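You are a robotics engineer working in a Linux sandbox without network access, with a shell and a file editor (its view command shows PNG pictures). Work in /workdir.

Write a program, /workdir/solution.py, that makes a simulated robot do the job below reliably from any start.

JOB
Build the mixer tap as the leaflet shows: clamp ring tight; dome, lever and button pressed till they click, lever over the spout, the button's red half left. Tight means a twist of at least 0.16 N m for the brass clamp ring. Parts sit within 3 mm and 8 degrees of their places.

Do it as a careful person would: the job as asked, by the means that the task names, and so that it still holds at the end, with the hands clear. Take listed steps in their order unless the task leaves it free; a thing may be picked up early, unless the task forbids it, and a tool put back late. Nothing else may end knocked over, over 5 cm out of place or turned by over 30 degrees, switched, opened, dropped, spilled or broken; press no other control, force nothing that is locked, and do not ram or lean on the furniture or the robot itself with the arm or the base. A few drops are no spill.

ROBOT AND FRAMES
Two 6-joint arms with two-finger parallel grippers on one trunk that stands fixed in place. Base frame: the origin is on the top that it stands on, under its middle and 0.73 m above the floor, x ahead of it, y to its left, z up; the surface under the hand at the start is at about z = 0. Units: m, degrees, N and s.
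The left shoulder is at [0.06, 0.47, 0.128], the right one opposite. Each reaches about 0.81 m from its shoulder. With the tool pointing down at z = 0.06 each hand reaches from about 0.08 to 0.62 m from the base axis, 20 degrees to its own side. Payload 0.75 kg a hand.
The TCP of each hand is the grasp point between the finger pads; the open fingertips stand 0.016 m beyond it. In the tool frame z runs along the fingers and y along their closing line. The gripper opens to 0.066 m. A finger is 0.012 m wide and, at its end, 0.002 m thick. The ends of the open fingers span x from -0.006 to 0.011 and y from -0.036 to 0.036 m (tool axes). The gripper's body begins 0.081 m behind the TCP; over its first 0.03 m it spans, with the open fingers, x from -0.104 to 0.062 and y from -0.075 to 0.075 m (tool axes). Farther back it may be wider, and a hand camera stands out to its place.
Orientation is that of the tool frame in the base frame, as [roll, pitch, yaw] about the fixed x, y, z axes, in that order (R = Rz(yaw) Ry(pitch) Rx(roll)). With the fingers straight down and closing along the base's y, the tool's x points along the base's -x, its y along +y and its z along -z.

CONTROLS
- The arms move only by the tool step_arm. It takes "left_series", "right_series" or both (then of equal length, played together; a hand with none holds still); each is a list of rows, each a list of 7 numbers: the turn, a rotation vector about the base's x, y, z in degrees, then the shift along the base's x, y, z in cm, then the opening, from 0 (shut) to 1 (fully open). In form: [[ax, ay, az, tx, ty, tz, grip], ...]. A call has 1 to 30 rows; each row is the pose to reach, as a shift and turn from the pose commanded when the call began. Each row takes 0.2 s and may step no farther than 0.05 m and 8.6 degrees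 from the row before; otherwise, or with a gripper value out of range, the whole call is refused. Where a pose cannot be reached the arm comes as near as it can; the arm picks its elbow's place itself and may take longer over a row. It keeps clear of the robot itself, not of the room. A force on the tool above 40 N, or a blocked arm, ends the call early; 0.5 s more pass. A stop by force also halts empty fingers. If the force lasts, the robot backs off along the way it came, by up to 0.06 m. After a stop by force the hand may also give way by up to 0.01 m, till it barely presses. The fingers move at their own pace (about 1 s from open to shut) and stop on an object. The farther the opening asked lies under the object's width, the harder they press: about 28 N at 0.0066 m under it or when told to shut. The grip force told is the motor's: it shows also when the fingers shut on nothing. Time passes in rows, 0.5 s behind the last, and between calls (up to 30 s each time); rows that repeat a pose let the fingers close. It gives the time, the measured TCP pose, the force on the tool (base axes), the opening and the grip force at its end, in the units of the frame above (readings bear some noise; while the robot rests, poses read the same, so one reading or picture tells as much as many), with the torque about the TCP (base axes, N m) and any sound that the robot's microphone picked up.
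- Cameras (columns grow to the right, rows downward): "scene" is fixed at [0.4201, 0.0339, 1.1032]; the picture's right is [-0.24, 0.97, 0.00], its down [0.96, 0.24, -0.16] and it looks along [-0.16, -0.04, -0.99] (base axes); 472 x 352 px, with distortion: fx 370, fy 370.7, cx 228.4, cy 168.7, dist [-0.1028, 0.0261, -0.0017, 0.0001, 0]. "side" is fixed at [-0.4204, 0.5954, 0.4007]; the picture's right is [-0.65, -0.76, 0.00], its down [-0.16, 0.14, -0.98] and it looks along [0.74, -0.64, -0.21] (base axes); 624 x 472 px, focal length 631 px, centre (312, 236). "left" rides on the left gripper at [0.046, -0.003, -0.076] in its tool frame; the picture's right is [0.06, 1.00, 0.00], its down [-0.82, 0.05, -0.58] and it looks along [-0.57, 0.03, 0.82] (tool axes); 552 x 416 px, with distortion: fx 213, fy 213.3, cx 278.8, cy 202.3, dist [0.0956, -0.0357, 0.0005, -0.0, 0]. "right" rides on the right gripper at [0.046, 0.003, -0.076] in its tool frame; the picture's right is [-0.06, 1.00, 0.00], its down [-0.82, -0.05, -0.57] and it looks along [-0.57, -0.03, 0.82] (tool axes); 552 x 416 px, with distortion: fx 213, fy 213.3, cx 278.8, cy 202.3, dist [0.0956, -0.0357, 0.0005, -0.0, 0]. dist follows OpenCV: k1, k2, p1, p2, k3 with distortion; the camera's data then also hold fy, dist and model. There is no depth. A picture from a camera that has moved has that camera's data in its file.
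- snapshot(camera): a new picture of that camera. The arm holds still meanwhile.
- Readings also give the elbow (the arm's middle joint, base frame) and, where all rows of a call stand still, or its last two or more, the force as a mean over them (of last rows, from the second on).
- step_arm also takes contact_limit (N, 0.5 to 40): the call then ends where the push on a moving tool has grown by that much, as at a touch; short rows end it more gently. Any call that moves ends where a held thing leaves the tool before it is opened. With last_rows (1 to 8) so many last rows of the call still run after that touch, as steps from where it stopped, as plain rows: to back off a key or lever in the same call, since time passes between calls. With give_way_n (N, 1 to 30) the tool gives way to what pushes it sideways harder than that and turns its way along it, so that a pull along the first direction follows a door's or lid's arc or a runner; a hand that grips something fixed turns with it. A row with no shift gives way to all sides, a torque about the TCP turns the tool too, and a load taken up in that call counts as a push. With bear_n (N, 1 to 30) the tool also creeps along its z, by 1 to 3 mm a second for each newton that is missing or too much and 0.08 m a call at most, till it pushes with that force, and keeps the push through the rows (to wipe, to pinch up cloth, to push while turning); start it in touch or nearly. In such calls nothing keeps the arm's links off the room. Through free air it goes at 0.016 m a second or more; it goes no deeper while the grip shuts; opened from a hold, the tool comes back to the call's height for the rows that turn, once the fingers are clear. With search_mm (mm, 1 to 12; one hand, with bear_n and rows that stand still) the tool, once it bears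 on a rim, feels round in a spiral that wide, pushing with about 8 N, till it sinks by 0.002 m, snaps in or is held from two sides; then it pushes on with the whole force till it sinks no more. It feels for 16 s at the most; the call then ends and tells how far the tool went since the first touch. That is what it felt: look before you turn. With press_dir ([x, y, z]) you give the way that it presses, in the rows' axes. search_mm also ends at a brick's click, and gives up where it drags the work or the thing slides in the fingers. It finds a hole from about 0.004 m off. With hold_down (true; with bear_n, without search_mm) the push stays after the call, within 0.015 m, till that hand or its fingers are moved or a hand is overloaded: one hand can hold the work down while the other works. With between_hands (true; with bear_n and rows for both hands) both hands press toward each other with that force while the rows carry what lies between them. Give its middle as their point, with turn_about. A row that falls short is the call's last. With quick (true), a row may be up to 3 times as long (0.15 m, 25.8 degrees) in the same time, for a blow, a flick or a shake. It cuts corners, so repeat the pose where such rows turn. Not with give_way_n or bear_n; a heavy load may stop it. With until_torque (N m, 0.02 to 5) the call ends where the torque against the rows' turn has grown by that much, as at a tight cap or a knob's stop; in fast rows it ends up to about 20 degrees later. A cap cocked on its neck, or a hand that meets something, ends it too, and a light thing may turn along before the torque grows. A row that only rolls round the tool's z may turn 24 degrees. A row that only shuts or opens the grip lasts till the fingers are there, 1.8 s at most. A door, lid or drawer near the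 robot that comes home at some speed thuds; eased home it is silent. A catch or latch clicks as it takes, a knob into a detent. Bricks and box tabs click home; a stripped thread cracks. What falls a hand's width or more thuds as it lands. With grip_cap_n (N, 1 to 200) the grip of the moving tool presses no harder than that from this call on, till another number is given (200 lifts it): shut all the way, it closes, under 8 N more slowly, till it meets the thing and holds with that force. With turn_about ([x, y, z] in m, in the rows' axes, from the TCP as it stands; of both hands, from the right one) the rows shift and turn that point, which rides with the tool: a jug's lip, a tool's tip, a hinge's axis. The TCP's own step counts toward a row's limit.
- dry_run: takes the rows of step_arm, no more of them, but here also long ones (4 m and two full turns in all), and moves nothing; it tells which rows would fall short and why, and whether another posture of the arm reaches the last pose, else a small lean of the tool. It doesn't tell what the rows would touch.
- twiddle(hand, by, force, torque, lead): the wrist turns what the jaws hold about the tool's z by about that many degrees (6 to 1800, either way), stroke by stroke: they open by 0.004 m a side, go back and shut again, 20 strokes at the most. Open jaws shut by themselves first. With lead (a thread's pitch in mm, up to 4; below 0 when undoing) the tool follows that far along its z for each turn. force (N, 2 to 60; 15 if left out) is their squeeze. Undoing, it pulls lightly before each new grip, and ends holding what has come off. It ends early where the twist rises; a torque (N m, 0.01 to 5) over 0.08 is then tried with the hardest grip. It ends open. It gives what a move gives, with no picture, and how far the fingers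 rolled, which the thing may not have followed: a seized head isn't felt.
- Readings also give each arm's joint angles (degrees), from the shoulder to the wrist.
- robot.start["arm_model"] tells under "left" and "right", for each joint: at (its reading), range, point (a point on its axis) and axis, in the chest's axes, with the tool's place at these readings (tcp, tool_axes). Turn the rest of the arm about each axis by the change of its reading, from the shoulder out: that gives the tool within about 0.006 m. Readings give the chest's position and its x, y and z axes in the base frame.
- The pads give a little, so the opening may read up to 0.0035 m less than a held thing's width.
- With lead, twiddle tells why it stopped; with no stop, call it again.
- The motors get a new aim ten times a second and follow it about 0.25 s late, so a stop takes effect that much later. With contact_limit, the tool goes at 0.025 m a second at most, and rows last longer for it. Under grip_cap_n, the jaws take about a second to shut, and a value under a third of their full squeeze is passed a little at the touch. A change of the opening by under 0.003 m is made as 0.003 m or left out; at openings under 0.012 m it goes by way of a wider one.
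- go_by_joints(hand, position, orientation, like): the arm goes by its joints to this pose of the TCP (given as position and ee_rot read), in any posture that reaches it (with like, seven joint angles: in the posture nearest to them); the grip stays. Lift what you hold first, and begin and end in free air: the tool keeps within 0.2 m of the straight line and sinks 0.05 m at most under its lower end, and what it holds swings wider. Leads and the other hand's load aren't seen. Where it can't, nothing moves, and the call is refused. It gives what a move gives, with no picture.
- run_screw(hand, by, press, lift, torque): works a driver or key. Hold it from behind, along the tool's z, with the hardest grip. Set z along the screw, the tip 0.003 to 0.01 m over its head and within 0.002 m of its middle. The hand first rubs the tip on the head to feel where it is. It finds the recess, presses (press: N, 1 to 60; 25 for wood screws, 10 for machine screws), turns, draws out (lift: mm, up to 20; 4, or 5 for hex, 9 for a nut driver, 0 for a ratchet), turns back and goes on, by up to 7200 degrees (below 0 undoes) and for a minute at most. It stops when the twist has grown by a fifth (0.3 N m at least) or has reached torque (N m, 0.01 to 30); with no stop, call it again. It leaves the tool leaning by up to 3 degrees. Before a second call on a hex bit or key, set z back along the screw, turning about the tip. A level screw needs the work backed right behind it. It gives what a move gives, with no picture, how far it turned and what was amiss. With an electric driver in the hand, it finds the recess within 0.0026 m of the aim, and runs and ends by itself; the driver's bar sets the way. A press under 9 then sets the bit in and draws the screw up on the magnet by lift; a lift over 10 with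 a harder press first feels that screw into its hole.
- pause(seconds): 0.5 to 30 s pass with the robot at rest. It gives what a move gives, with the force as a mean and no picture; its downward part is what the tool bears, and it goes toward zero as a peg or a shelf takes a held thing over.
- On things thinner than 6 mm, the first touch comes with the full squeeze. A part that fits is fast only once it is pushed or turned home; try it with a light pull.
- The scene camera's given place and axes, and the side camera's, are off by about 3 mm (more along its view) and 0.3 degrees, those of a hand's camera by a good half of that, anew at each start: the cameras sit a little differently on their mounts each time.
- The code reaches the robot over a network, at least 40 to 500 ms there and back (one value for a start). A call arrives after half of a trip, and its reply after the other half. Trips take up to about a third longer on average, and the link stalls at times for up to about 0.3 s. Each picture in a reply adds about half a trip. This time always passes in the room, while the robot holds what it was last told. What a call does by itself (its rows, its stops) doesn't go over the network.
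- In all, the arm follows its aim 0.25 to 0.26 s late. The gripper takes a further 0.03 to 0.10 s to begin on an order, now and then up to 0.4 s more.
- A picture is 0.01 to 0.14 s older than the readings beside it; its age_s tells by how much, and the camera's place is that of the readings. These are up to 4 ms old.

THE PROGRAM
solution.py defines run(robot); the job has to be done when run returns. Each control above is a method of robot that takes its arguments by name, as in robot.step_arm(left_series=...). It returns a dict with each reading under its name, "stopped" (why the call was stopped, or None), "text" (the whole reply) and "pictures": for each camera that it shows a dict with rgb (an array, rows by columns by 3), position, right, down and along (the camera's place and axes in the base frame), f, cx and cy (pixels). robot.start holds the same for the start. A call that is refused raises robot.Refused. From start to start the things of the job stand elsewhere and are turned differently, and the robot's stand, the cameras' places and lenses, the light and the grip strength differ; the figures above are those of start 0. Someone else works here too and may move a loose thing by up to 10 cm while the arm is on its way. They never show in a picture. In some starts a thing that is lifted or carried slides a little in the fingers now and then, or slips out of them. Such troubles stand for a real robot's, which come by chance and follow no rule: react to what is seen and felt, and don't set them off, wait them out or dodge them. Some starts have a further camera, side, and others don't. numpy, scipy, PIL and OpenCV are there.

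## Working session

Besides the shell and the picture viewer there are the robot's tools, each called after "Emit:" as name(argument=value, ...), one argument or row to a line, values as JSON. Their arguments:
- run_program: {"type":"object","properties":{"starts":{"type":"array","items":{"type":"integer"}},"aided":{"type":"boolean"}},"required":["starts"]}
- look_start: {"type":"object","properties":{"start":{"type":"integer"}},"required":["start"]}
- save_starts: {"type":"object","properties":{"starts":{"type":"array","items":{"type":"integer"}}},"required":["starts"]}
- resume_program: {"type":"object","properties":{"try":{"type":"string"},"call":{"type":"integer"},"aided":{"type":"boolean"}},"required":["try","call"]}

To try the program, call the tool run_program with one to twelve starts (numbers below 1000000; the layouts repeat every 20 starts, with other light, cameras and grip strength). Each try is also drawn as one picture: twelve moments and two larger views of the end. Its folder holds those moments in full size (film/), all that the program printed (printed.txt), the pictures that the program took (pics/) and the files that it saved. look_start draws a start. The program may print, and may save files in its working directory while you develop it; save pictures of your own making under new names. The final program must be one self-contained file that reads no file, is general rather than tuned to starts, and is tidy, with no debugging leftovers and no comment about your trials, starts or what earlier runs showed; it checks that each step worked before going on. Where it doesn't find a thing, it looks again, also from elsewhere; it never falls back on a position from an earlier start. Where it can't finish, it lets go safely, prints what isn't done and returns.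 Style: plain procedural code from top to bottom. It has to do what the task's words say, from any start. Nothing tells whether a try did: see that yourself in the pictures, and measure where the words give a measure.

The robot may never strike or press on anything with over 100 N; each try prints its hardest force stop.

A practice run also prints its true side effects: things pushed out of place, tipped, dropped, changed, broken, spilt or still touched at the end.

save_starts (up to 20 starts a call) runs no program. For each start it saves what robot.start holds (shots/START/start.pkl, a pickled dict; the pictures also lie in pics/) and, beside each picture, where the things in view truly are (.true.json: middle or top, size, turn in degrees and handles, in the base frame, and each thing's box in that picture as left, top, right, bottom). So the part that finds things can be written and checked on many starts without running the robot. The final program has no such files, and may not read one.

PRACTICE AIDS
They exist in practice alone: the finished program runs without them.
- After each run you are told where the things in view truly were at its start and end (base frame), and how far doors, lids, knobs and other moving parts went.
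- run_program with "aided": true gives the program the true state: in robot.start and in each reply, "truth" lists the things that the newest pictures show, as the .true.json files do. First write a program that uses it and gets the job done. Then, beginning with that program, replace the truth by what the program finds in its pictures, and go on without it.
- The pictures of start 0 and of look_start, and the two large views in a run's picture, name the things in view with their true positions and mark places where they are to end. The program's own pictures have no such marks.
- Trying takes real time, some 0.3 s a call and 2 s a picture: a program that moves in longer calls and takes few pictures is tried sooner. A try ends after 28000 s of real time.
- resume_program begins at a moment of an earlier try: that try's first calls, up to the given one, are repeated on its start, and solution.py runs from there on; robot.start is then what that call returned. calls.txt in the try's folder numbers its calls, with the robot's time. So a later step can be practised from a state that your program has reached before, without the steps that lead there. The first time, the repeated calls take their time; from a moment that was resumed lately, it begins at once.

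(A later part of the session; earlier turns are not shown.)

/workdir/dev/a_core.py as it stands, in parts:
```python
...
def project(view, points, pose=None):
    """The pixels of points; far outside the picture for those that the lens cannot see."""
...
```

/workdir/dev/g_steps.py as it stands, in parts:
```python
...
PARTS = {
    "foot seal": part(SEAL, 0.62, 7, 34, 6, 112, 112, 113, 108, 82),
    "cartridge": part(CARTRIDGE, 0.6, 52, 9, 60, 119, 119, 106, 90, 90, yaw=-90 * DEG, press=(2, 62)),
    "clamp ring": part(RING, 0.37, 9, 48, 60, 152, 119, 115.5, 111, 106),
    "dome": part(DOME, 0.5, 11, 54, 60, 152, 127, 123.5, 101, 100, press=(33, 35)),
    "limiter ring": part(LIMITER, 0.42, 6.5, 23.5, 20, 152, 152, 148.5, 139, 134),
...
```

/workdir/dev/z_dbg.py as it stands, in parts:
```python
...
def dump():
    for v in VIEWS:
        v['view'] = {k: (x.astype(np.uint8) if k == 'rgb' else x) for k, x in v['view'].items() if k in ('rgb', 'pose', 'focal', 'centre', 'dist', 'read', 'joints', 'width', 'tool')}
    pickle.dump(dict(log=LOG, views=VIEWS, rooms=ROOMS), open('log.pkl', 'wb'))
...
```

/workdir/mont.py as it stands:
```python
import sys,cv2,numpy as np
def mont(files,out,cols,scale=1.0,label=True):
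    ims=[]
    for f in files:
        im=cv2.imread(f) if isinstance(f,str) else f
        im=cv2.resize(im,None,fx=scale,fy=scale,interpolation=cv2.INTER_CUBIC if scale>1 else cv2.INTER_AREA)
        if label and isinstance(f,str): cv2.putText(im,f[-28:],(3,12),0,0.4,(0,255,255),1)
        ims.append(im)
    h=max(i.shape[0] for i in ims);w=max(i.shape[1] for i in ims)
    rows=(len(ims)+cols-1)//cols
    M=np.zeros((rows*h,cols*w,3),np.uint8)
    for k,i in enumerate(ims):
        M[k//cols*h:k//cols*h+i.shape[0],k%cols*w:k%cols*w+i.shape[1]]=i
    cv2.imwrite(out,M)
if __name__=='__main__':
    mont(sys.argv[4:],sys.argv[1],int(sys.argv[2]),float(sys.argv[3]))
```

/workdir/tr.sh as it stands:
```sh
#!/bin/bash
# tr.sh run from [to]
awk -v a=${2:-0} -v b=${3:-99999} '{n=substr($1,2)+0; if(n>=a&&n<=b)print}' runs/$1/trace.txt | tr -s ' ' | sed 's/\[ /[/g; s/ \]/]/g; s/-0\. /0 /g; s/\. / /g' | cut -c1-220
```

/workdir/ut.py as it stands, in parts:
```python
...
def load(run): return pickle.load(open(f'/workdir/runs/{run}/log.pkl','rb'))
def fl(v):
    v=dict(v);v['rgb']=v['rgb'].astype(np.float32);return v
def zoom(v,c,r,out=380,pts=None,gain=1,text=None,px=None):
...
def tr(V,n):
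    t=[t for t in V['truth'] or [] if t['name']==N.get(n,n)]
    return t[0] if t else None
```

```bash
cd /workdir; ./tr.sh 027_start100 57 330 | cut -c1-130 | grep -v 'lead\|plan [a-z]* 0\.\|survey' | head -90
```

```text
[57] inspect cartridge 0.0 0.898 0.648 tilt 0.1062 ERR [0.2 0.1 0.1] yaw 115 | true [45.7 308.7 0.] tilt 0
[57] inspect cartridge 90.0 0.605 0.231 tilt 90.0 ERR [-5.4 3.3 -13.5] yaw -90 | true [45.7 308.7 0.] tilt 0
[57] STEP clamp ring
[59] inspect clamp ring 0.0 0.842 0.85 tilt 0.0181 ERR [-0.3 0.4 0.1] yaw 0 | true [-122 379 0.] tilt 0
[59] inspect clamp ring 90.0 0.385 0.305 tilt 90.0 ERR [1.2 -0.5 14.] yaw 0 | true [-122 379 0.] tilt 0
[59] inspect clamp ring 180.0 0.764 0.523 tilt 180.0 ERR [-0.3 0.7 0.1] yaw 0 | true [-122 379 0.] tilt 0
[61] sight 0.874 0.915 ERR [0.8 -0.5 0.1] yaw 0 | true [-122 379 0.] tilt 0
[63] sight 0.768 0.909 ERR [0.9 -0.5 0.2] yaw 0 | true [-122 379 0.] tilt 0
[66] sight 0.709 0.795 ERR [0.7 -0.3 0.5] yaw 0 | true [-122 379 0.] tilt 0
[69] held 0.766 [-0.1 0.2 1.7 -0.5 -1 -0.] ERR [0.4 -0.3 2.] yaw 0 | true [-122 380 44.5] tilt 0
[69] plan left 5.47 lean 12.6 yaws None -89.9
[72] SETBACK clamp ring drop
[77] inspect clamp ring 0.0 0.42 0.599 tilt 0.0214 ERR [3.6 0.5 -0.] | true tilt 180
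[77] inspect clamp ring 90.0 0.378 0.333 tilt 90.0 ERR [4.5 0.4 14.] | true tilt 180
[77] inspect clamp ring 180.0 0.479 0.545 tilt 180.0 ERR [3.5 0.5 -0.] | true tilt 180
[77] STEP dome
[80] inspect dome 0.0 0.772 0.664 tilt 0.0562 ERR [0.6 -0.7 0.] yaw 0 | true [-89 -185 0.] tilt 0
[82] sight 0.722 0.765 ERR [0.8 -0.7 0.1] yaw 0 | true [-89 -185 0.] tilt 0
[84] sight 0.724 0.654 ERR [0.9 -1.2 0.4] yaw 0 | true [-89 -185 0.] tilt 0
[88] sight 0.578 0.633 ERR [0.6 -1.8 1.] yaw 0 | true [-89 -185 0.] tilt 0
[91] held 0.66 [-0.1 -0.2 0.8 0.1 -0.3 0.] ERR [-0.3 -2.2 1.9] yaw 0 | true [-90 -186 44.] tilt 1
[91] plan right 4.69 lean 0.816 yaws None 0.0184
[94] SETBACK dome drop
[102] inspect dome 0.0 0.735 0.642 tilt 0.0602 ERR [1.3 -2.4 0.1] yaw 0 | true [-254 -302 0.] tilt 0
[102] STEP lever
[109] inspect lever 0.0 0.862 0.629 tilt 0.0421 ERR [0.2 0.1 0.] yaw -1 | true [15.2 -394.9 0.] tilt 0
[109] inspect lever 90.0 0.683 0.416 tilt 90.0 ERR [-4.5 3.2 6.9] yaw -11 | true [15.2 -394.9 0.] tilt 0
[109] inspect lever 90.0 0.676 0.342 tilt 90.0 ERR [2.5 -1.1 6.9] yaw 11 | true [15.2 -394.9 0.] tilt 0
[109] inspect lever 146.0 0.744 0.373 tilt 146.0 ERR [-4.3 -1.9 3.6] yaw -11 | true [15.2 -394.9 0.] tilt 0
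[109] inspect lever 146.0 0.814 0.624 tilt 146.0 ERR [-1.8 0 3.6] yaw -4 | true [15.2 -394.9 0.] tilt 0
[109] inspect lever 180.0 0.776 0.505 tilt 180.0 ERR [1.5 0 0.] yaw -3 | true [15.2 -394.9 0.] tilt 0
[111] sight 0.497 0.713 ERR [0.6 -0.6 0.1] yaw 1 | true [15.2 -394.9 0.] tilt 0
[113] sight 0.468 0.777 ERR [0.3 -0.4 0.2] yaw 1 | true [15.2 -394.9 0.] tilt 0
[117] sight 0.624 0.711 ERR [0.5 -0.5 0.6] yaw 0 | true [15.2 -394.9 0.] tilt 0
[120] held 0.684 [0.2 0.1 1.4 0.3 -0.3 -1.9] ERR [0.8 0 1.] yaw -1 | true [13.6 -395 46.] tilt 0
[120] plan right 4.88 lean 10.9 yaws None 37.4
[123] SETBACK lever drop
[128] inspect lever 0.0 0.923 0.653 tilt 0.0288 ERR [-0.3 1.7 0.1] yaw -2 | true [-26.4 -315.5 0.] tilt 0
[128] inspect lever 90.0 0.617 0.428 tilt 90.0 ERR [-6 3.4 6.9] yaw -9 | true [-26.4 -315.5 0.] tilt 0
[128] inspect lever 90.0 0.595 0.352 tilt 90.0 ERR [2.1 4.3 7.] yaw -4 | true [-26.4 -315.5 0.] tilt 0
[128] inspect lever 146.0 0.694 0.507 tilt 146.0 ERR [-0.6 1.6 3.7] yaw -8 | true [-26.4 -315.5 0.] tilt 0
[128] inspect lever 146.0 0.803 0.615 tilt 146.0 ERR [-1.6 1.4 3.6] yaw -5 | true [-26.4 -315.5 0.] tilt 0
[128] inspect lever 180.0 0.729 0.589 tilt 180.0 ERR [2.3 1.2 0.] yaw -3 | true [-26.4 -315.5 0.] tilt 0
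[128] STEP button
[130] inspect button 0.0 0.668 0.719 tilt 0.0096 ERR [2.1 -0.3 -0.] yaw 0 | true [80 -290 0.] tilt 0
[130] inspect button 45.0 0.373 0.545 tilt 45.0 ERR [2.8 -1.8 0.8] yaw 48 | true [80 -290 0.] tilt 0
[132] sight 0.724 0.743 ERR [1 -0.4 -0.] yaw 0 | true [80 -290 0.] tilt 0
[134] sight 0.793 0.779 ERR [0.3 -0.5 0.] yaw -1 | true [80 -290 0.] tilt 0
[139] sight 0.79 0.743 ERR [0.6 -0.2 0.] yaw 0 | true [80 -290 0.] tilt 0
[142] held 0.762 [0.1 0.3 -0.1 0 -0.3 -0.6] ERR [0.3 0.2 -0.2] yaw -0 | true [79 -291 43.] tilt 0
[142] plan right 8.36 lean 0.785 yaws None 120.0
[145] SETBACK button drop
[154] inspect button 45.0 0.52 0.529 tilt 45.0 ERR [1 -0.1 0.8] | true tilt 180
[154] inspect button 90.0 0.873 0.51 tilt 90.0 ERR [1.1 0.5 2.] | true tilt 180
[154] inspect button 180.0 0.856 0.824 tilt 180.0 ERR [1.9 -0.3 0.] | true tilt 180
[154] plan right 8.16 lean 135.0 yaws -75.0 -75.0
[156] sight 0.977 0.617 ERR [1.2 -0.2 0.1] | true tilt 180
[158] sight 0.943 0.608 ERR [0.4 0.2 0.1] | true tilt 180
[161] sight 0.89 0.727 ERR [0.8 -1.1 0.] | true tilt 180
[164] held 0.587 [0.1 -0.3 -0.1 -0.1 0.2 0.] ERR [1.1 0.2 0.4] | true tilt 179
[164] plan right 3.45 lean 135.0 yaws None 74.8
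[173] inspect button 45.0 0.321 0.347 tilt 45.0 ERR [3.6 -0.2 -1.2] | true tilt 90
[173] inspect button 90.0 0.752 0.5 tilt 90.0 ERR [1.5 -1.9 -0.] | true tilt 90
[173] inspect button 180.0 0.575 0.556 tilt 180.0 ERR [3.5 -4.2 -2.] | true tilt 90
[173] plan right 7.0 lean 45.0 yaws -5.22 150.0
[175] sight 0.515 0.529 ERR [0.2 -4.3 0.] | true tilt 90
[177] sight 0.427 0.534 ERR [1.9 -3.8 0.] | true tilt 90
[180] sight 0.417 0.564 ERR [2.4 -3.7 0.] | true tilt 90
[183] held 0.431 [-4.8 1.2 0.1 0 -0.3 -0.] ERR [-2.4 -0.8 0.3] | true tilt 90
[183] plan right 2.68 lean 44.3 yaws None 150.0
[195] inspect button 45.0 0.451 0.392 tilt 45.0 ERR [1.9 0.6 -1.2] | true tilt 90
[195] inspect button 90.0 0.736 0.385 tilt 90.0 ERR [1.3 -3.4 0.] | true tilt 90
[195] inspect button 180.0 0.569 0.495 tilt 180.0 ERR [2.4 -0.6 -2.] | true tilt 90
[195] SETBACK button no hand can get at it
[198] inspect button 45.0 0.487 0.455 tilt 45.0 ERR [-1.6 -0.7 -1.2] | true tilt 90
[198] inspect button 90.0 0.864 0.683 tilt 90.0 ERR [2 -1 -0.] | true tilt 90
[198] inspect button 180.0 0.625 0.571 tilt 180.0 ERR [4.8 -0.3 -2.] | true tilt 90
[198] plan left 7.91 lean 35.0 yaws -121.0 -60.0
[200] sight 0.339 0.544 ERR [-2.4 -1.1 -0.] | true tilt 90
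[203] sight 0.331 0.527 ERR [-3.7 -2.5 -0.1] | true tilt 90
[208] sight -0.1969 0.385 ERR [-3.8 -2.4 0.1] | true tilt 90
[208] SETBACK button it has moved
[212] inspect button 45.0 0.393 0.39 tilt 45.0 ERR [1.6 -3.3 -1.2] | true tilt 90
[212] inspect button 90.0 0.731 0.394 tilt 90.0 ERR [-1 -0.8 0.] | true tilt 90
[212] inspect button 180.0 0.556 0.473 tilt 180.0 ERR [0 1.8 -2.] | true tilt 90
[212] plan left 7.08 lean 45.0 yaws 123.0 -90.0
[214] sight 0.304 0.439 ERR [-0.8 3.7 0.1] | true tilt 90
[216] sight 0.1953 0.421 ERR [-1 3.3 0.] | true tilt 90
[216] SETBACK button it has moved
[221] inspect button 45.0 0.453 0.339 tilt 45.0 ERR [3.4 -0.6 -1.2] | true tilt 90
```

```bash
cd /workdir && cat > t8.py <<'E'
"""collect views of fallen parts"""
from ut import *
D=[]
for d in sorted(glob.glob('runs/027_*')+['runs/024_start84','runs/019_start72']+glob.glob('runs/02[89]_*')+glob.glob('runs/03*_*')):
    if not os.path.exists(d+'/log.pkl'): continue
    L=load(d[5:]);cnt={}
    for V in L['views']:
        n=V['tag']
        if 'arm' not in V or n not in PARTS or V['arm']['held']: continue
        t=tr(V,n)
        if not t or t['tilt']<30: continue
        v=V['view'];m=np.array(t['centre']);u=project(v,m)
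        if np.linalg.norm(v['pose'][:3,3]-m)>.24 or not(80<u[0]<470 and 40<u[1]<350): continue
        k=(n,t['tilt']//10);cnt[k]=cnt.get(k,0)+1
        if cnt[k]<=8: D.append((d[5:],V['call'],n,v,t))
pickle.dump(D,open('fallen.pkl','wb'))
from collections import Counter
print(Counter((r,n,t['tilt']) for r,c,n,v,t in D))
seen=Counter();ims=[]
for r,c,n,v,t in D:
    k=(r,n,t['tilt']//10);seen[k]+=1
    if seen[k] in (1,3): ims.append(zoom(fl(v),t['centre'],.022 if n=='button' else .055,200,gain=1.2,text='%s %d %d'%(r[-3:],c,t['tilt'])))
mont(ims,'v/m.png',7,1)
E
python3 t8.py
```

```text
Counter({('019_start72', 'button', 180): 8, ('024_start84', 'button', 180): 8, ('024_start84', 'button', 90): 8, ('027_start100', 'button', 90): 8, ('027_start100', 'waste rod', 87): 8, ('027_start119', 'dome', 180): 8, ('027_start119', 'lever', 180): 8, ('027_start100', 'button', 180): 5, ('024_start84', 'button', 46): 4, ('027_start119', 'clamp ring', 180): 4, ('027_start119', 'clamp ring', 90): 4, ('027_start119', 'waste rod', 87): 3, ('027_start100', 'clamp ring', 180): 1, ('027_start119', 'button', 45): 1})
```

View /workdir/v/m.png

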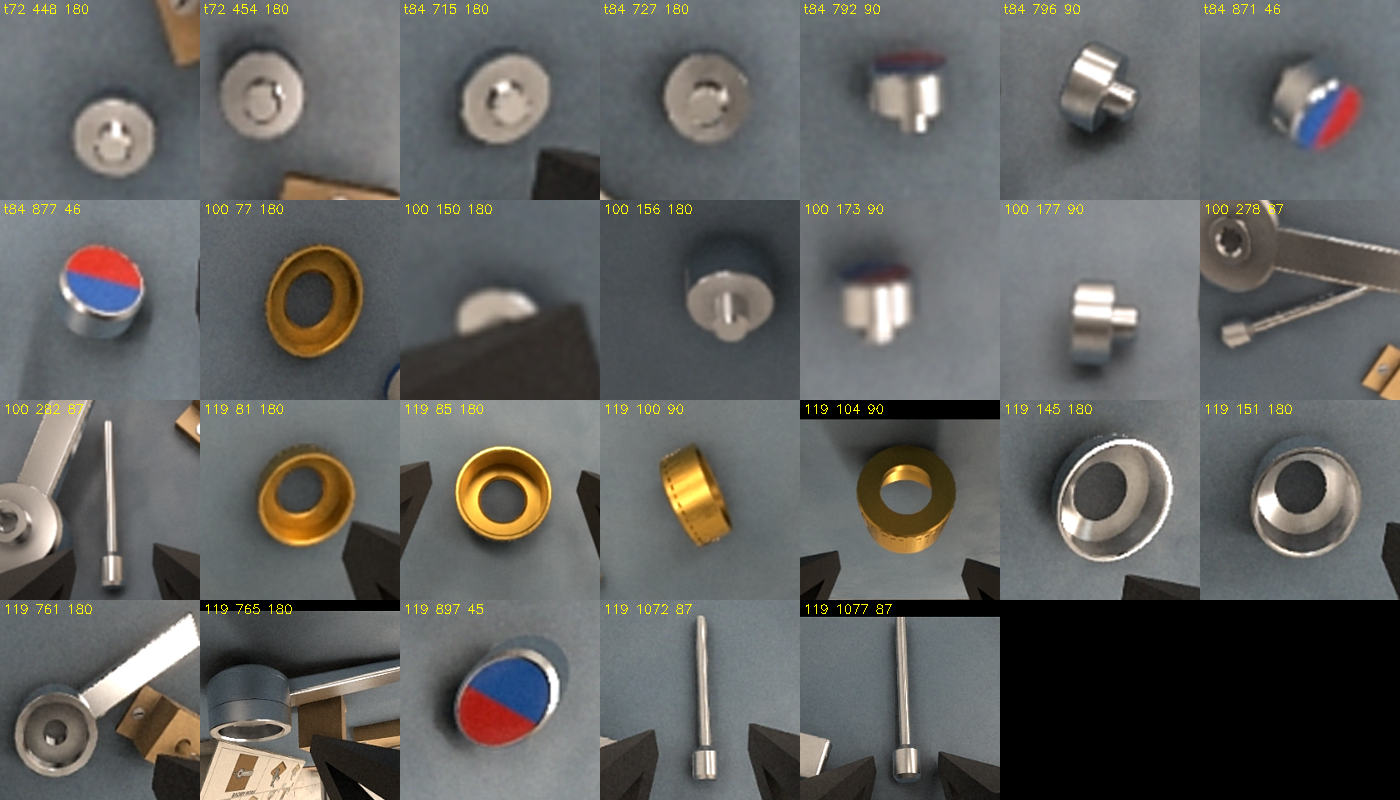

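```bash
cd /workdir && ls && wc -l dev/*.py && cat mk.sh && cat dev/a_core.py
```

```text
H.pkl
S.pkl
V.pkl
ba0.py
ba1.py
close.pkl
dev
dims.py
ed.py
fallen.pkl
fing.py
fit0.py
fr.py
fr2.py
fr3.py
geo.py
lg.py
m1.py
mk.sh
mont.py
old
ov.py
pics
res.py
runs
shots
solution.py
start0
sv.py
t1.py
t2.py
t3.py
t4.py
t5.py
t6.py
t7.py
t8.py
tr.sh
ut.py
v
x0.py
x1.py
x2.py
  529 dev/a_core.py
  161 dev/b_model.py
   54 dev/c_motion.py
  176 dev/d_plan.py
  255 dev/e_find.py
  643 dev/g_steps.py
   38 dev/m1.py
   32 dev/m2.py
   72 dev/z_dbg.py
 1960 total
#!/bin/bash
cat dev/[a-y]_*.py dev/z_dbg.py "$@" > solution.py
"""Builds the mixer tap: seal, cartridge, clamp ring, dome, limiter ring, lever, button, rod.

Lengths are in metres and poses are 4 x 4 matrices. Each arm first calibrates itself against the
tap's board, so that a "pose" below is where the hand truly is, not where its motors read it.
"""
from collections import Counter

import cv2
import numpy as np
from scipy import ndimage
from scipy.spatial.transform import Rotation

MM = 0.001
DEG = np.pi / 180
DOWN = np.diag([-1.0, 1.0, -1.0, 1.0])


class Setback(Exception):
    """A step went wrong in a way that calls for looking again and starting it afresh."""


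# ---------------------------------------------------------------- geometry

def shift(x=0.0, y=0.0, z=0.0):
    pose = np.eye(4)
    pose[:3, 3] = x, y, z
    return pose


def turn(vector):
    pose = np.eye(4)
    pose[:3, :3] = cv2.Rodrigues(np.array(vector, float))[0]
    return pose


def spin(angle):
    return turn([0, 0, angle])


def inverse(pose):
    return np.linalg.inv(pose)


def apply(pose, points):
    return np.asarray(points) @ pose[:3, :3].T + pose[:3, 3]


def nudged(pose, step):
    """The pose shifted by step[:3] and turned about its own origin by step[3:]."""
    out = turn(step[3:]) @ pose
    out[:3, 3] = pose[:3, 3] + step[:3]
    return out


def difference(pose, start):
    """The step that nudges start into pose."""
    vector = Rotation.from_matrix(pose[:3, :3] @ start[:3, :3].T).as_rotvec()
    return np.r_[pose[:3, 3] - start[:3, 3], vector]


def wrapped(angle, period=2 * np.pi):
    return (angle + period / 2) % period - period / 2


def heading(pose):
    """The turn about the vertical, of an upright part or of a hand that points down."""
    return np.arctan2(-pose[0, 1], pose[1, 1])


def tilt(pose):
    return np.arccos(np.clip(pose[2, 2], -1, 1))


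def raised(pose, rise):
    return shift(0, 0, rise) @ pose


def at_height(pose, height):
    return raised(pose, height - pose[2, 3])


def apart(pose, other):
    return np.hypot(*(pose - other)[:2, 3])


def hand_down(point, yaw):
    return shift(*point) @ spin(yaw) @ DOWN


# ---------------------------------------------------------------- the arms' kinematics

JOINTS = [0, 1, 3, 4, 5, 6]
PLAY = np.array([0.15, 0.55, 0.42, 0.2, 0.2, 0.2]) * DEG   # how far a moving joint trails its aim
STIFFNESS = np.array([43.0, 265.0, 227.0, 10.0, 37.0, 10.4])   # N m per radian
TOUCH = 4.0   # a push above this, in N, is more than friction
# What an arm calibrates, with the spread expected: joint offsets (6), bending of shoulder and
# elbow (2), the camera's place on the hand (6), and the arm's x, y and turn about the tap (3).
SPREAD = np.r_[np.array([0.5, 0.4, 0.6, 1.5, 1.5, 2.5, 0.3, 0.3]) * DEG,
               [2 * MM] * 3, [0.2 * DEG] * 3, 10 * MM, 10 * MM, 1.5 * DEG]


def new_arm(robot, name, tap):
    start = robot.start
    model = start["arm_model"][name]
    chest = np.array(start["chest position"])
    axes = np.array(model["axis"], float)[JOINTS]
    home = shift(*(chest + model["tcp"]))
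    home[:3, :3] = Rotation.from_matrix(np.array(model["tool_axes"]).T).as_matrix()
    arm = dict(robot=robot, name=name, side=1 if name == "left" else -1, home=home,
               axes=axes / np.linalg.norm(axes, axis=1)[:, None],
               points=np.array(model["point"])[JOINTS] + chest,
               at=np.array(model["at"])[JOINTS] * DEG,
               limits=np.array(model["range"])[JOINTS] * DEG,
               lag=np.zeros(6), grip=1.0, fix=np.zeros(len(SPREAD)), doubt=np.diag(SPREAD ** 2),
               tap=tap, clicks=0, held=None, parked=False)
    arm["limits"][4, 0] = 18 * DEG   # the wrist is kept bent, clear of its singular posture
    take_readings(arm, start)
    arm["mount"] = inverse(arm["read"]) @ stated_pose(start["pictures"][name])
    return arm


def take_readings(arm, reply):
    name = arm["name"]
    arm["read"] = shift(*reply[name + "_position"])
    arm["read"][:3, :3] = Rotation.from_euler("xyz", reply[name + "_ee_rot"], degrees=True).as_matrix()
    arm["joints"] = np.array(reply[name + "_joint angles"])[JOINTS] * DEG
    arm["width"] = reply[name + "_width"]
    arm["push"] = reply[name + "_contact_force"][2]
    arm["twist"] = reply[name + "_torque"][2]
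    heard = str(reply.get("heard") or "")
    arm["clicks"] += heard.count("snap") + heard.count("click") - heard.count("pop")


def forward(arm, joints):
    """The tool's pose at these joint angles, and its Jacobian."""
    chain, axes, points = np.eye(4), [], []
    for axis, point, angle in zip(arm["axes"], arm["points"], joints - arm["at"]):
        axes.append(chain[:3, :3] @ axis)
        points.append(apply(chain, point))
        link = turn(axis * angle)
        link[:3, 3] = point - link[:3, :3] @ point
        chain = chain @ link
    tool = chain @ arm["home"]
    return tool, np.hstack([np.cross(axes, tool[:3, 3] - points), axes]).T


def solve_joints(arm, pose, joints):
    """The joint angles for a pose, found from a guess; None where there are none."""
    for _ in range(25):
        tool, jacobian = forward(arm, joints)
        error = difference(pose, tool)
        if np.abs(error).max() < 1e-5:
            return joints
        step = np.linalg.solve(jacobian.T @ jacobian + 1e-7 * np.eye(6), jacobian.T @ error)
        joints = joints + step * min(1.0, 0.5 / np.abs(step).max())
    return None


def reach_out(joints):
    """How level the upper arm and the forearm lie, which is what bends them."""
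    return np.sin(joints[1] + 11.3 * DEG), np.sin(joints[1] + joints[2])


def joint_error(joints, fix):
    upper, fore = reach_out(joints)
    return fix[:6] + [0, fix[6] * upper, fix[7] * fore, 0, 0, 0]


def sag(joints):
    upper, fore = reach_out(joints)
    return np.array([0, 0.8 * upper + 0.45 * fore, 0.45 * fore, 0, 0, 0]) * DEG


def footing(arm, fix):
    """How the arm as a whole stands off its nominal place."""
    return nudged(arm["tap"], np.r_[fix[14:16], 0, 0, 0, fix[16]]) @ inverse(arm["tap"])


def true_pose(arm, read=None, joints=None, fix=None):
    """Where the tool truly is at a reading (the newest, if none is given)."""
    read = arm["read"] if read is None else read
    joints = arm["joints"] if joints is None else joints
    fix = arm["fix"] if fix is None else fix
    bent = forward(arm, joints + joint_error(joints, fix))[0]
    return footing(arm, fix) @ bent @ inverse(forward(arm, joints)[0]) @ read


def to_wrist(arm, pose):
    return apply(pose, [0, 0, -0.2]) - arm["points"][1]


def bearing(arm, point):
    """The direction of a point from the shoulder, which is the hand's yaw at no roll."""
    return np.arctan2(point[1] - arm["points"][1][1], point[0] - arm["points"][1][0])


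def joints_for(arm, pose, margin=2 * DEG):
    """The joint readings that put the tool truly at this pose; None if it is out of reach."""
    pose = inverse(footing(arm, arm["fix"])) @ pose
    away = to_wrist(arm, pose)
    swing = -arm["side"] * np.arctan2(away[1], away[0])
    roll = wrapped(swing + arm["side"] * heading(pose))
    joints = solve_joints(arm, pose, np.array([swing, 0.4, 1.2, 0.0, 1.55, roll]))
    if joints is None:
        return None
    joints = joints - joint_error(joints, arm["fix"])
    joints[5] = wrapped(joints[5])
    low, high = arm["limits"].T
    return joints if np.all(joints > low + margin) and np.all(joints < high - margin) else None


# ---------------------------------------------------------------- moving

def play_rows(arm, steps, **options):
    """Sends steps (shift and turn from the present aim); False if the twist asked for ends them."""
    rows = [[*map(float, step[3:] / DEG), *map(float, step[:3] * 100), float(arm["grip"])]
            for step in np.array(steps, float)]
    reply = arm["robot"].step_arm(**{arm["name"] + "_series": rows}, **options)
    take_readings(arm, reply)
    stop = reply["stopped"] or ("out of reach" if "out of reach" in reply["text"] else None)
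    if stop:
        arm["lag"] = np.zeros(6)
        if "until_torque" not in options:
            raise Setback(stop)
    return not stop


def fine_joints(arm):
    """The joint angles worked out from the pose, which is read more finely than they are."""
    joints = solve_joints(arm, arm["read"], arm["joints"])
    return arm["joints"] if joints is None else joints


def way_between(arm, first, last, count):
    """Poses from one posture to another, on an arc round the shoulder."""
    centre = arm["points"][0] * [1, 1, 0]
    ends = np.array([forward(arm, joints)[0][:3, 3] for joints in (first, last)]) - centre
    radii = np.hypot(ends[:, 0], ends[:, 1])
    angles = np.unwrap(np.arctan2(ends[:, 1], ends[:, 0]))
    poses = []
    for part in np.linspace(0, 1, count + 1):
        blend = np.array([1 - part, part])
        radius, angle = blend @ radii, blend @ angles
        pose = forward(arm, blend @ [first, last])[0]
        pose[:3, 3] = centre + [radius * np.cos(angle), radius * np.sin(angle), blend @ ends[:, 2]]
        poses.append(pose)
    return poses


def drive(arm, goal, pace=0.03, load=0.0, **options):
    """Takes the joints to these readings, aiming past them by their play, their sag and what
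    they yield to a downward push of load newtons."""
    before = fine_joints(arm)
    moving = (np.abs(goal - before) > 0.04 * DEG) | (load > 0)
    first = before + arm["lag"] - sag(before)
    beyond = -load * forward(arm, goal)[1][2] / STIFFNESS if load else PLAY * np.sign(goal - before)
    last = np.where(moving, goal + beyond - sag(goal), first)
    rough = way_between(arm, first, last, 8)
    legs = np.array([difference(b, a) for a, b in zip(rough, rough[1:])])
    count = 1 + int(8 * max(np.linalg.norm(legs[:, :3], axis=1).max() / pace,
                            np.linalg.norm(legs[:, 3:], axis=1).max() / (8 * DEG)))
    poses = way_between(arm, first, last, count)
    for begin in range(0, count, 30):
        if not play_rows(arm, [difference(pose, poses[begin]) for pose in poses[begin + 1:begin + 31]], **options):
            return False
    after = fine_joints(arm)
    arm["lag"] = last + sag(after) - after
    if load == 0 and arm["push"] < TOUCH:
        trailing = PLAY * np.sign(after - before)
        arm["lag"] = np.where(np.abs(after - before) > 2 * DEG,
                              np.clip(arm["lag"], trailing - 0.1 * DEG, trailing + 0.1 * DEG),
                              np.clip(arm["lag"], -PLAY - 0.1 * DEG, PLAY + 0.1 * DEG))
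    return True


def move(arm, pose, pace=0.03, load=0.0):
    goal = joints_for(arm, pose)
    if goal is None:
        raise Setback("out of reach")
    drive(arm, goal, pace, load)


def ease_off(arm):
    """Aims the joints at where they are, so that the hand presses on nothing."""
    for _ in range(3):
        aim = fine_joints(arm) - sag(arm["joints"])
        pose, jacobian = forward(arm, aim)
        step = difference(pose, forward(arm, aim + arm["lag"])[0])
        play_rows(arm, [step / 3, step * 2 / 3, step])
        if arm["push"] < TOUCH:
            break
        arm["lag"] = -arm["push"] * jacobian[2] / STIFFNESS
    arm["lag"] = np.zeros(6)


def set_grip(arm, width, **options):
    arm["grip"] = float(np.clip(width / 0.066, 0, 1))
    play_rows(arm, np.zeros((2, 6)), **options)


# ---------------------------------------------------------------- cameras

def stated_pose(picture):
    pose = shift(*picture["position"])
    axes = np.array([picture["right"], picture["down"], picture["along"]], float)
    pose[:3, :3] = Rotation.from_matrix(axes.T).as_matrix()
    return pose


def as_view(picture):
    return dict(rgb=np.asarray(picture["rgb"], np.float32), pose=stated_pose(picture),
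                focal=np.array([picture["f"], picture.get("fy", picture["f"])]),
                centre=np.array([picture["cx"], picture["cy"]]) - 0.5,
                dist=np.array(picture.get("dist", np.zeros(5)), float))


def camera_pose(arm, view, fix):
    return true_pose(arm, view["read"], view["joints"], fix) @ nudged(arm["mount"], fix[8:14])


def hand_view(arm, picture):
    view = as_view(picture)
    view.update(read=view["pose"] @ inverse(arm["mount"]), joints=arm["joints"], width=arm["width"])
    place_view(arm, view)
    return view


def place_view(arm, view, pose=None):
    view["pose"] = camera_pose(arm, view, arm["fix"]) if pose is None else pose
    view["tool"] = view["pose"] @ inverse(nudged(arm["mount"], arm["fix"][8:14]))


def look(arm):
    return hand_view(arm, arm["robot"].snapshot(camera=arm["name"])["pictures"][arm["name"]])


def project(view, points, pose=None):
    """The pixels of points; far outside the picture for those that the lens cannot see."""
    local = apply(inverse(view["pose"] if pose is None else pose), points)
    depth = np.maximum(local[..., 2], 1e-6)
    x, y = local[..., 0] / depth, local[..., 1] / depth
    k1, k2, p1, p2, k3 = view["dist"]
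    square = np.minimum(x * x + y * y, 3.0)
    gain = 1 + square * (k1 + square * (k2 + square * k3))
    bent = np.stack([x * gain + 2 * p1 * x * y + p2 * (square + 2 * x * x),
                     y * gain + 2 * p2 * x * y + p1 * (square + 2 * y * y)], -1)
    return np.where((square < 3.0)[..., None], bent * view["focal"] + view["centre"], -999.0)


def sight_lines(view, pixels):
    (fx, fy), (cx, cy) = view["focal"], view["centre"]
    matrix = np.array([[fx, 0, cx], [0, fy, cy], [0, 0, 1]])
    flat = cv2.undistortPoints(np.array(pixels, float).reshape(-1, 1, 2), matrix, view["dist"])[:, 0]
    return np.c_[flat, np.ones(len(flat))] @ view["pose"][:3, :3].T


def on_level(view, pixels, height):
    lines, origin = sight_lines(view, pixels), view["pose"][:3, 3]
    return origin + lines * (height - origin[2]) / lines[:, 2:]


def sample(image, pixels):
    """The image's values at a two-dimensional array of pixels; NaN outside it."""
    pixels = pixels.astype(np.float32)
    return cv2.remap(image, pixels[..., 0], pixels[..., 1], cv2.INTER_LINEAR,
                     borderMode=cv2.BORDER_CONSTANT, borderValue=(np.nan,) * 3)


def edge_normals(view, points, tangents, pose=None):
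    pixels = project(view, points, pose)
    along = project(view, points + 1e-4 * tangents, pose) - pixels
    along /= np.linalg.norm(along, axis=1)[:, None] + 1e-12
    return pixels, np.c_[along[:, 1], -along[:, 0]]


def profiles(image, pixels, normals, reach):
    """The image along each normal, in steps of half a pixel."""
    offsets = np.arange(-reach, reach + 0.1, 0.5)
    spots = pixels[:, None] + offsets[:, None] * normals[:, None]
    aside = np.c_[-normals[:, 1], normals[:, 0]][:, None]
    return offsets, sum(sample(image, spots + k * aside) for k in (-1, 0, 1)) / 3


def peaks(offsets, strength):
    """Where each profile is strongest, to a fraction of a step, and how strong."""
    best = np.clip(strength.argmax(1), 1, len(offsets) - 2)
    a, b, c = (strength[np.arange(len(best)), best + k] for k in (-1, 0, 1))
    return offsets[best] + 0.5 * np.clip(0.5 * (a - c) / np.minimum(a - 2 * b + c, -1e-9), -1, 1), b


def robust_step(slopes, errors, noise, reach, prior, so_far):
    """A least-squares step that disregards stray edges; also its information and residuals."""
    step = np.zeros(slopes.shape[1])
    for scale in reach * np.array([0.6, 0.4, 0.25, 0.18, 0.18]):
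        weights = (1 + ((errors - slopes @ step) / max(scale, 0.6)) ** 2) ** -2.0 / noise ** 2
        information = slopes.T @ (slopes * weights[:, None])
        step = np.linalg.solve(information + prior, slopes.T @ (weights * errors) - prior @ so_far)
    return step, information, errors - slopes @ step


def segment(a, b, count):
    a, b = np.array(a, float), np.array(b, float)
    parts = (np.arange(count) + 0.5) / count
    return np.c_[a + parts[:, None] * (b - a), np.tile((b - a) / np.linalg.norm(b - a), (count, 1))]


# ---------------------------------------------------------------- calibration on the tap's board

# The tap's frame lies on its axis at table height, with the spout along -x.
BOARD_X, BOARD_Y, BOARD_TOP = (-0.105, 0.065), (-0.1, 0.1), 0.018


def board_outline(eye):
    """Points and tangents of the board's outline as seen from eye, in the tap's frame."""
    (x0, x1), (y0, y1) = BOARD_X, BOARD_Y
    sides = [((x0, y0), (x1, y0), eye[1] > y0), ((x1, y0), (x1, y1), eye[0] < x1),
             ((x1, y1), (x0, y1), eye[1] < y1), ((x0, y1), (x0, y0), eye[0] > x0)]
    edges = np.vstack([segment([*a, BOARD_TOP * top], [*b, BOARD_TOP * top], 55) for a, b, top in sides])
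    return edges[:, :3], edges[:, 3:]


def warmth(rgb):
    return (rgb[..., 0] - rgb[..., 2]) / (rgb[..., 0] + rgb[..., 2] + 30)


def fit_board(view, guess, doubt):
    """The camera's pose in the tap's frame from the board's edges, the information in them, the
    pull that they exert against the guess, and how many edge points agree."""
    pose, prior = guess, np.linalg.inv(doubt)
    for stage, reach in enumerate([None, 7, 4, 3]):
        points, tangents = board_outline(pose[:3, 3])
        pixels, normals = edge_normals(view, points, tangents, pose)
        slopes = np.stack([((project(view, points, nudged(pose, step)) - pixels) * normals).sum(1) / 1e-6
                           for step in 1e-6 * np.eye(6)], 1)
        reach = reach or 40
        offsets, colour = profiles(view["rgb"], pixels, normals, reach + 4)
        warm = warmth(ndimage.uniform_filter1d(np.nan_to_num(colour), 3, 1))
        light = colour[..., :2].mean(2)
        strength = np.nan_to_num(ndimage.gaussian_filter1d(light, 1.5, 1, order=1))
        strength *= ((np.roll(warm, -6, 1) > 0.13) & (np.roll(warm, 6, 1) < np.roll(warm, -6, 1) - 0.17)
                     & (np.roll(colour[..., 2], 5, 1) > 0.42 * np.roll(colour[..., 2], -5, 1))
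                     & (np.abs(offsets) <= reach))
        if stage == 0:
            broad = ndimage.gaussian_filter1d(np.clip(strength, 0, 2), 4, 1)
            tries = np.random.default_rng(0).multivariate_normal(np.zeros(6), 2 * doubt, 4000)
            index = np.clip(np.rint((tries @ slopes.T - offsets[0]) * 2), 0, len(offsets) - 1).astype(int)
            pose = nudged(pose, tries[broad[np.arange(len(points)), index].sum(1).argmax()])
            continue
        errors, height = peaks(offsets, strength)
        seen = height > 1
        step, information, left = robust_step(slopes[seen], errors[seen], 0.6, reach, prior,
                                              difference(pose, guess))
        pose = nudged(pose, step)
    return pose, information, prior @ difference(pose, guess), int((np.abs(left) < 0.7).sum())


JITTER = np.diag(np.r_[[0.35 * MM] * 3, [0.1 * DEG] * 3] ** 2)   # what calibration leaves unexplained


def camera_at_tap(arm, view, fix):
    """The camera's pose in the tap's frame by the calibration, and its slopes."""
    def pose_at(values):
        return inverse(arm["tap"]) @ camera_pose(arm, view, values)
    pose = pose_at(fix)
    return pose, np.array([difference(pose_at(fix + step), pose) for step in 1e-5 * np.eye(len(fix))]).T / 1e-5


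def learn(arm, slopes, information, pull):
    """A Kalman update of the arm's calibration."""
    arm["doubt"] = np.linalg.inv(np.linalg.inv(arm["doubt"]) + slopes.T @ information @ slopes)
    arm["fix"] = arm["fix"] + arm["doubt"] @ slopes.T @ pull


def sight_board(arm, view, slack=1.0, calibrate=True):
    """Places the view by the board in it and improves the calibration; False if it is not seen."""
    guess, slopes = camera_at_tap(arm, view, arm["fix"])
    pose, information, pull, count = fit_board(view, guess, slopes @ arm["doubt"] @ slopes.T + JITTER * slack ** 2)
    if count < 35:
        return False
    if calibrate:
        soften = np.linalg.inv(np.eye(6) + information @ JITTER)
        learn(arm, slopes, soften @ information, soften @ (information @ difference(pose, guess) + pull))
    place_view(arm, view, arm["tap"] @ pose)
    return True


# The outline of the shut finger on the tool's +y side, as its camera sees it.
FINGER = np.array([[15.6, 17.6, -20], [8.5, 0.3, 16.6], [-1.4, -0.1, 15.6], [-20, 5.2, -35]]) * MM
FINGERTIP = 0.016   # beyond the TCP


def finger_corners(width):
    return [(FINGER + [0, width / 2, 0]) * [1, side, 1] for side in (1, -1)]


def sight_fingers(arm, view):
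    """Calibrates the camera's place on the hand by the fingers' outline."""
    one, other = finger_corners(view["width"])
    edges = np.vstack([segment(a, b, count)[1:-1] for corners in (one, other[::-1])
                       for a, b, count in zip(corners, corners[1:], (14, 7, 14))])
    guess = pose = nudged(arm["mount"], arm["fix"][8:14])
    prior = np.linalg.inv(arm["doubt"][8:14, 8:14])
    for reach in (25, 10, 4, 3):
        pixels, normals = edge_normals(view, edges[:, :3], edges[:, 3:], pose)
        slopes = np.stack([((project(view, edges[:, :3], nudged(pose, step)) - pixels) * normals).sum(1) / 1e-6
                           for step in 1e-6 * np.eye(6)], 1)
        offsets, light = profiles(view["rgb"].mean(2), pixels, normals, reach + 3)
        strength = -np.nan_to_num(ndimage.gaussian_filter1d(light, 1.5, 1, order=1))
        errors, height = peaks(offsets, strength * (np.roll(light, -5, 1) < 50) * (np.abs(offsets) <= reach))
        seen = height > 1.5
        step, information, left = robust_step(slopes[seen], errors[seen], 0.7, reach, prior, difference(pose, guess))
        pose = nudged(pose, step)
    if (np.abs(left) < 0.7).sum() < 35:
        return False
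    learn(arm, np.eye(len(SPREAD))[8:14], information, (information + prior) @ difference(pose, guess))
    return True


def behind_fingers(view, pixels):
    """Which pixels of a hand's picture the fingers cover."""
    covered = np.zeros(pixels.shape[:-1], bool)
    for side, corners in zip((1, -1), finger_corners(view["width"])):
        outline = project(view, apply(view["tool"], corners))
        inside = np.ones_like(covered)
        for a, b in zip(outline, outline[1:]):
            inward = side * np.array([b[1] - a[1], a[0] - b[0]]) / np.linalg.norm(b - a)
            inside &= (pixels - a) @ inward > -2.5
        covered |= inside
    return covered
```

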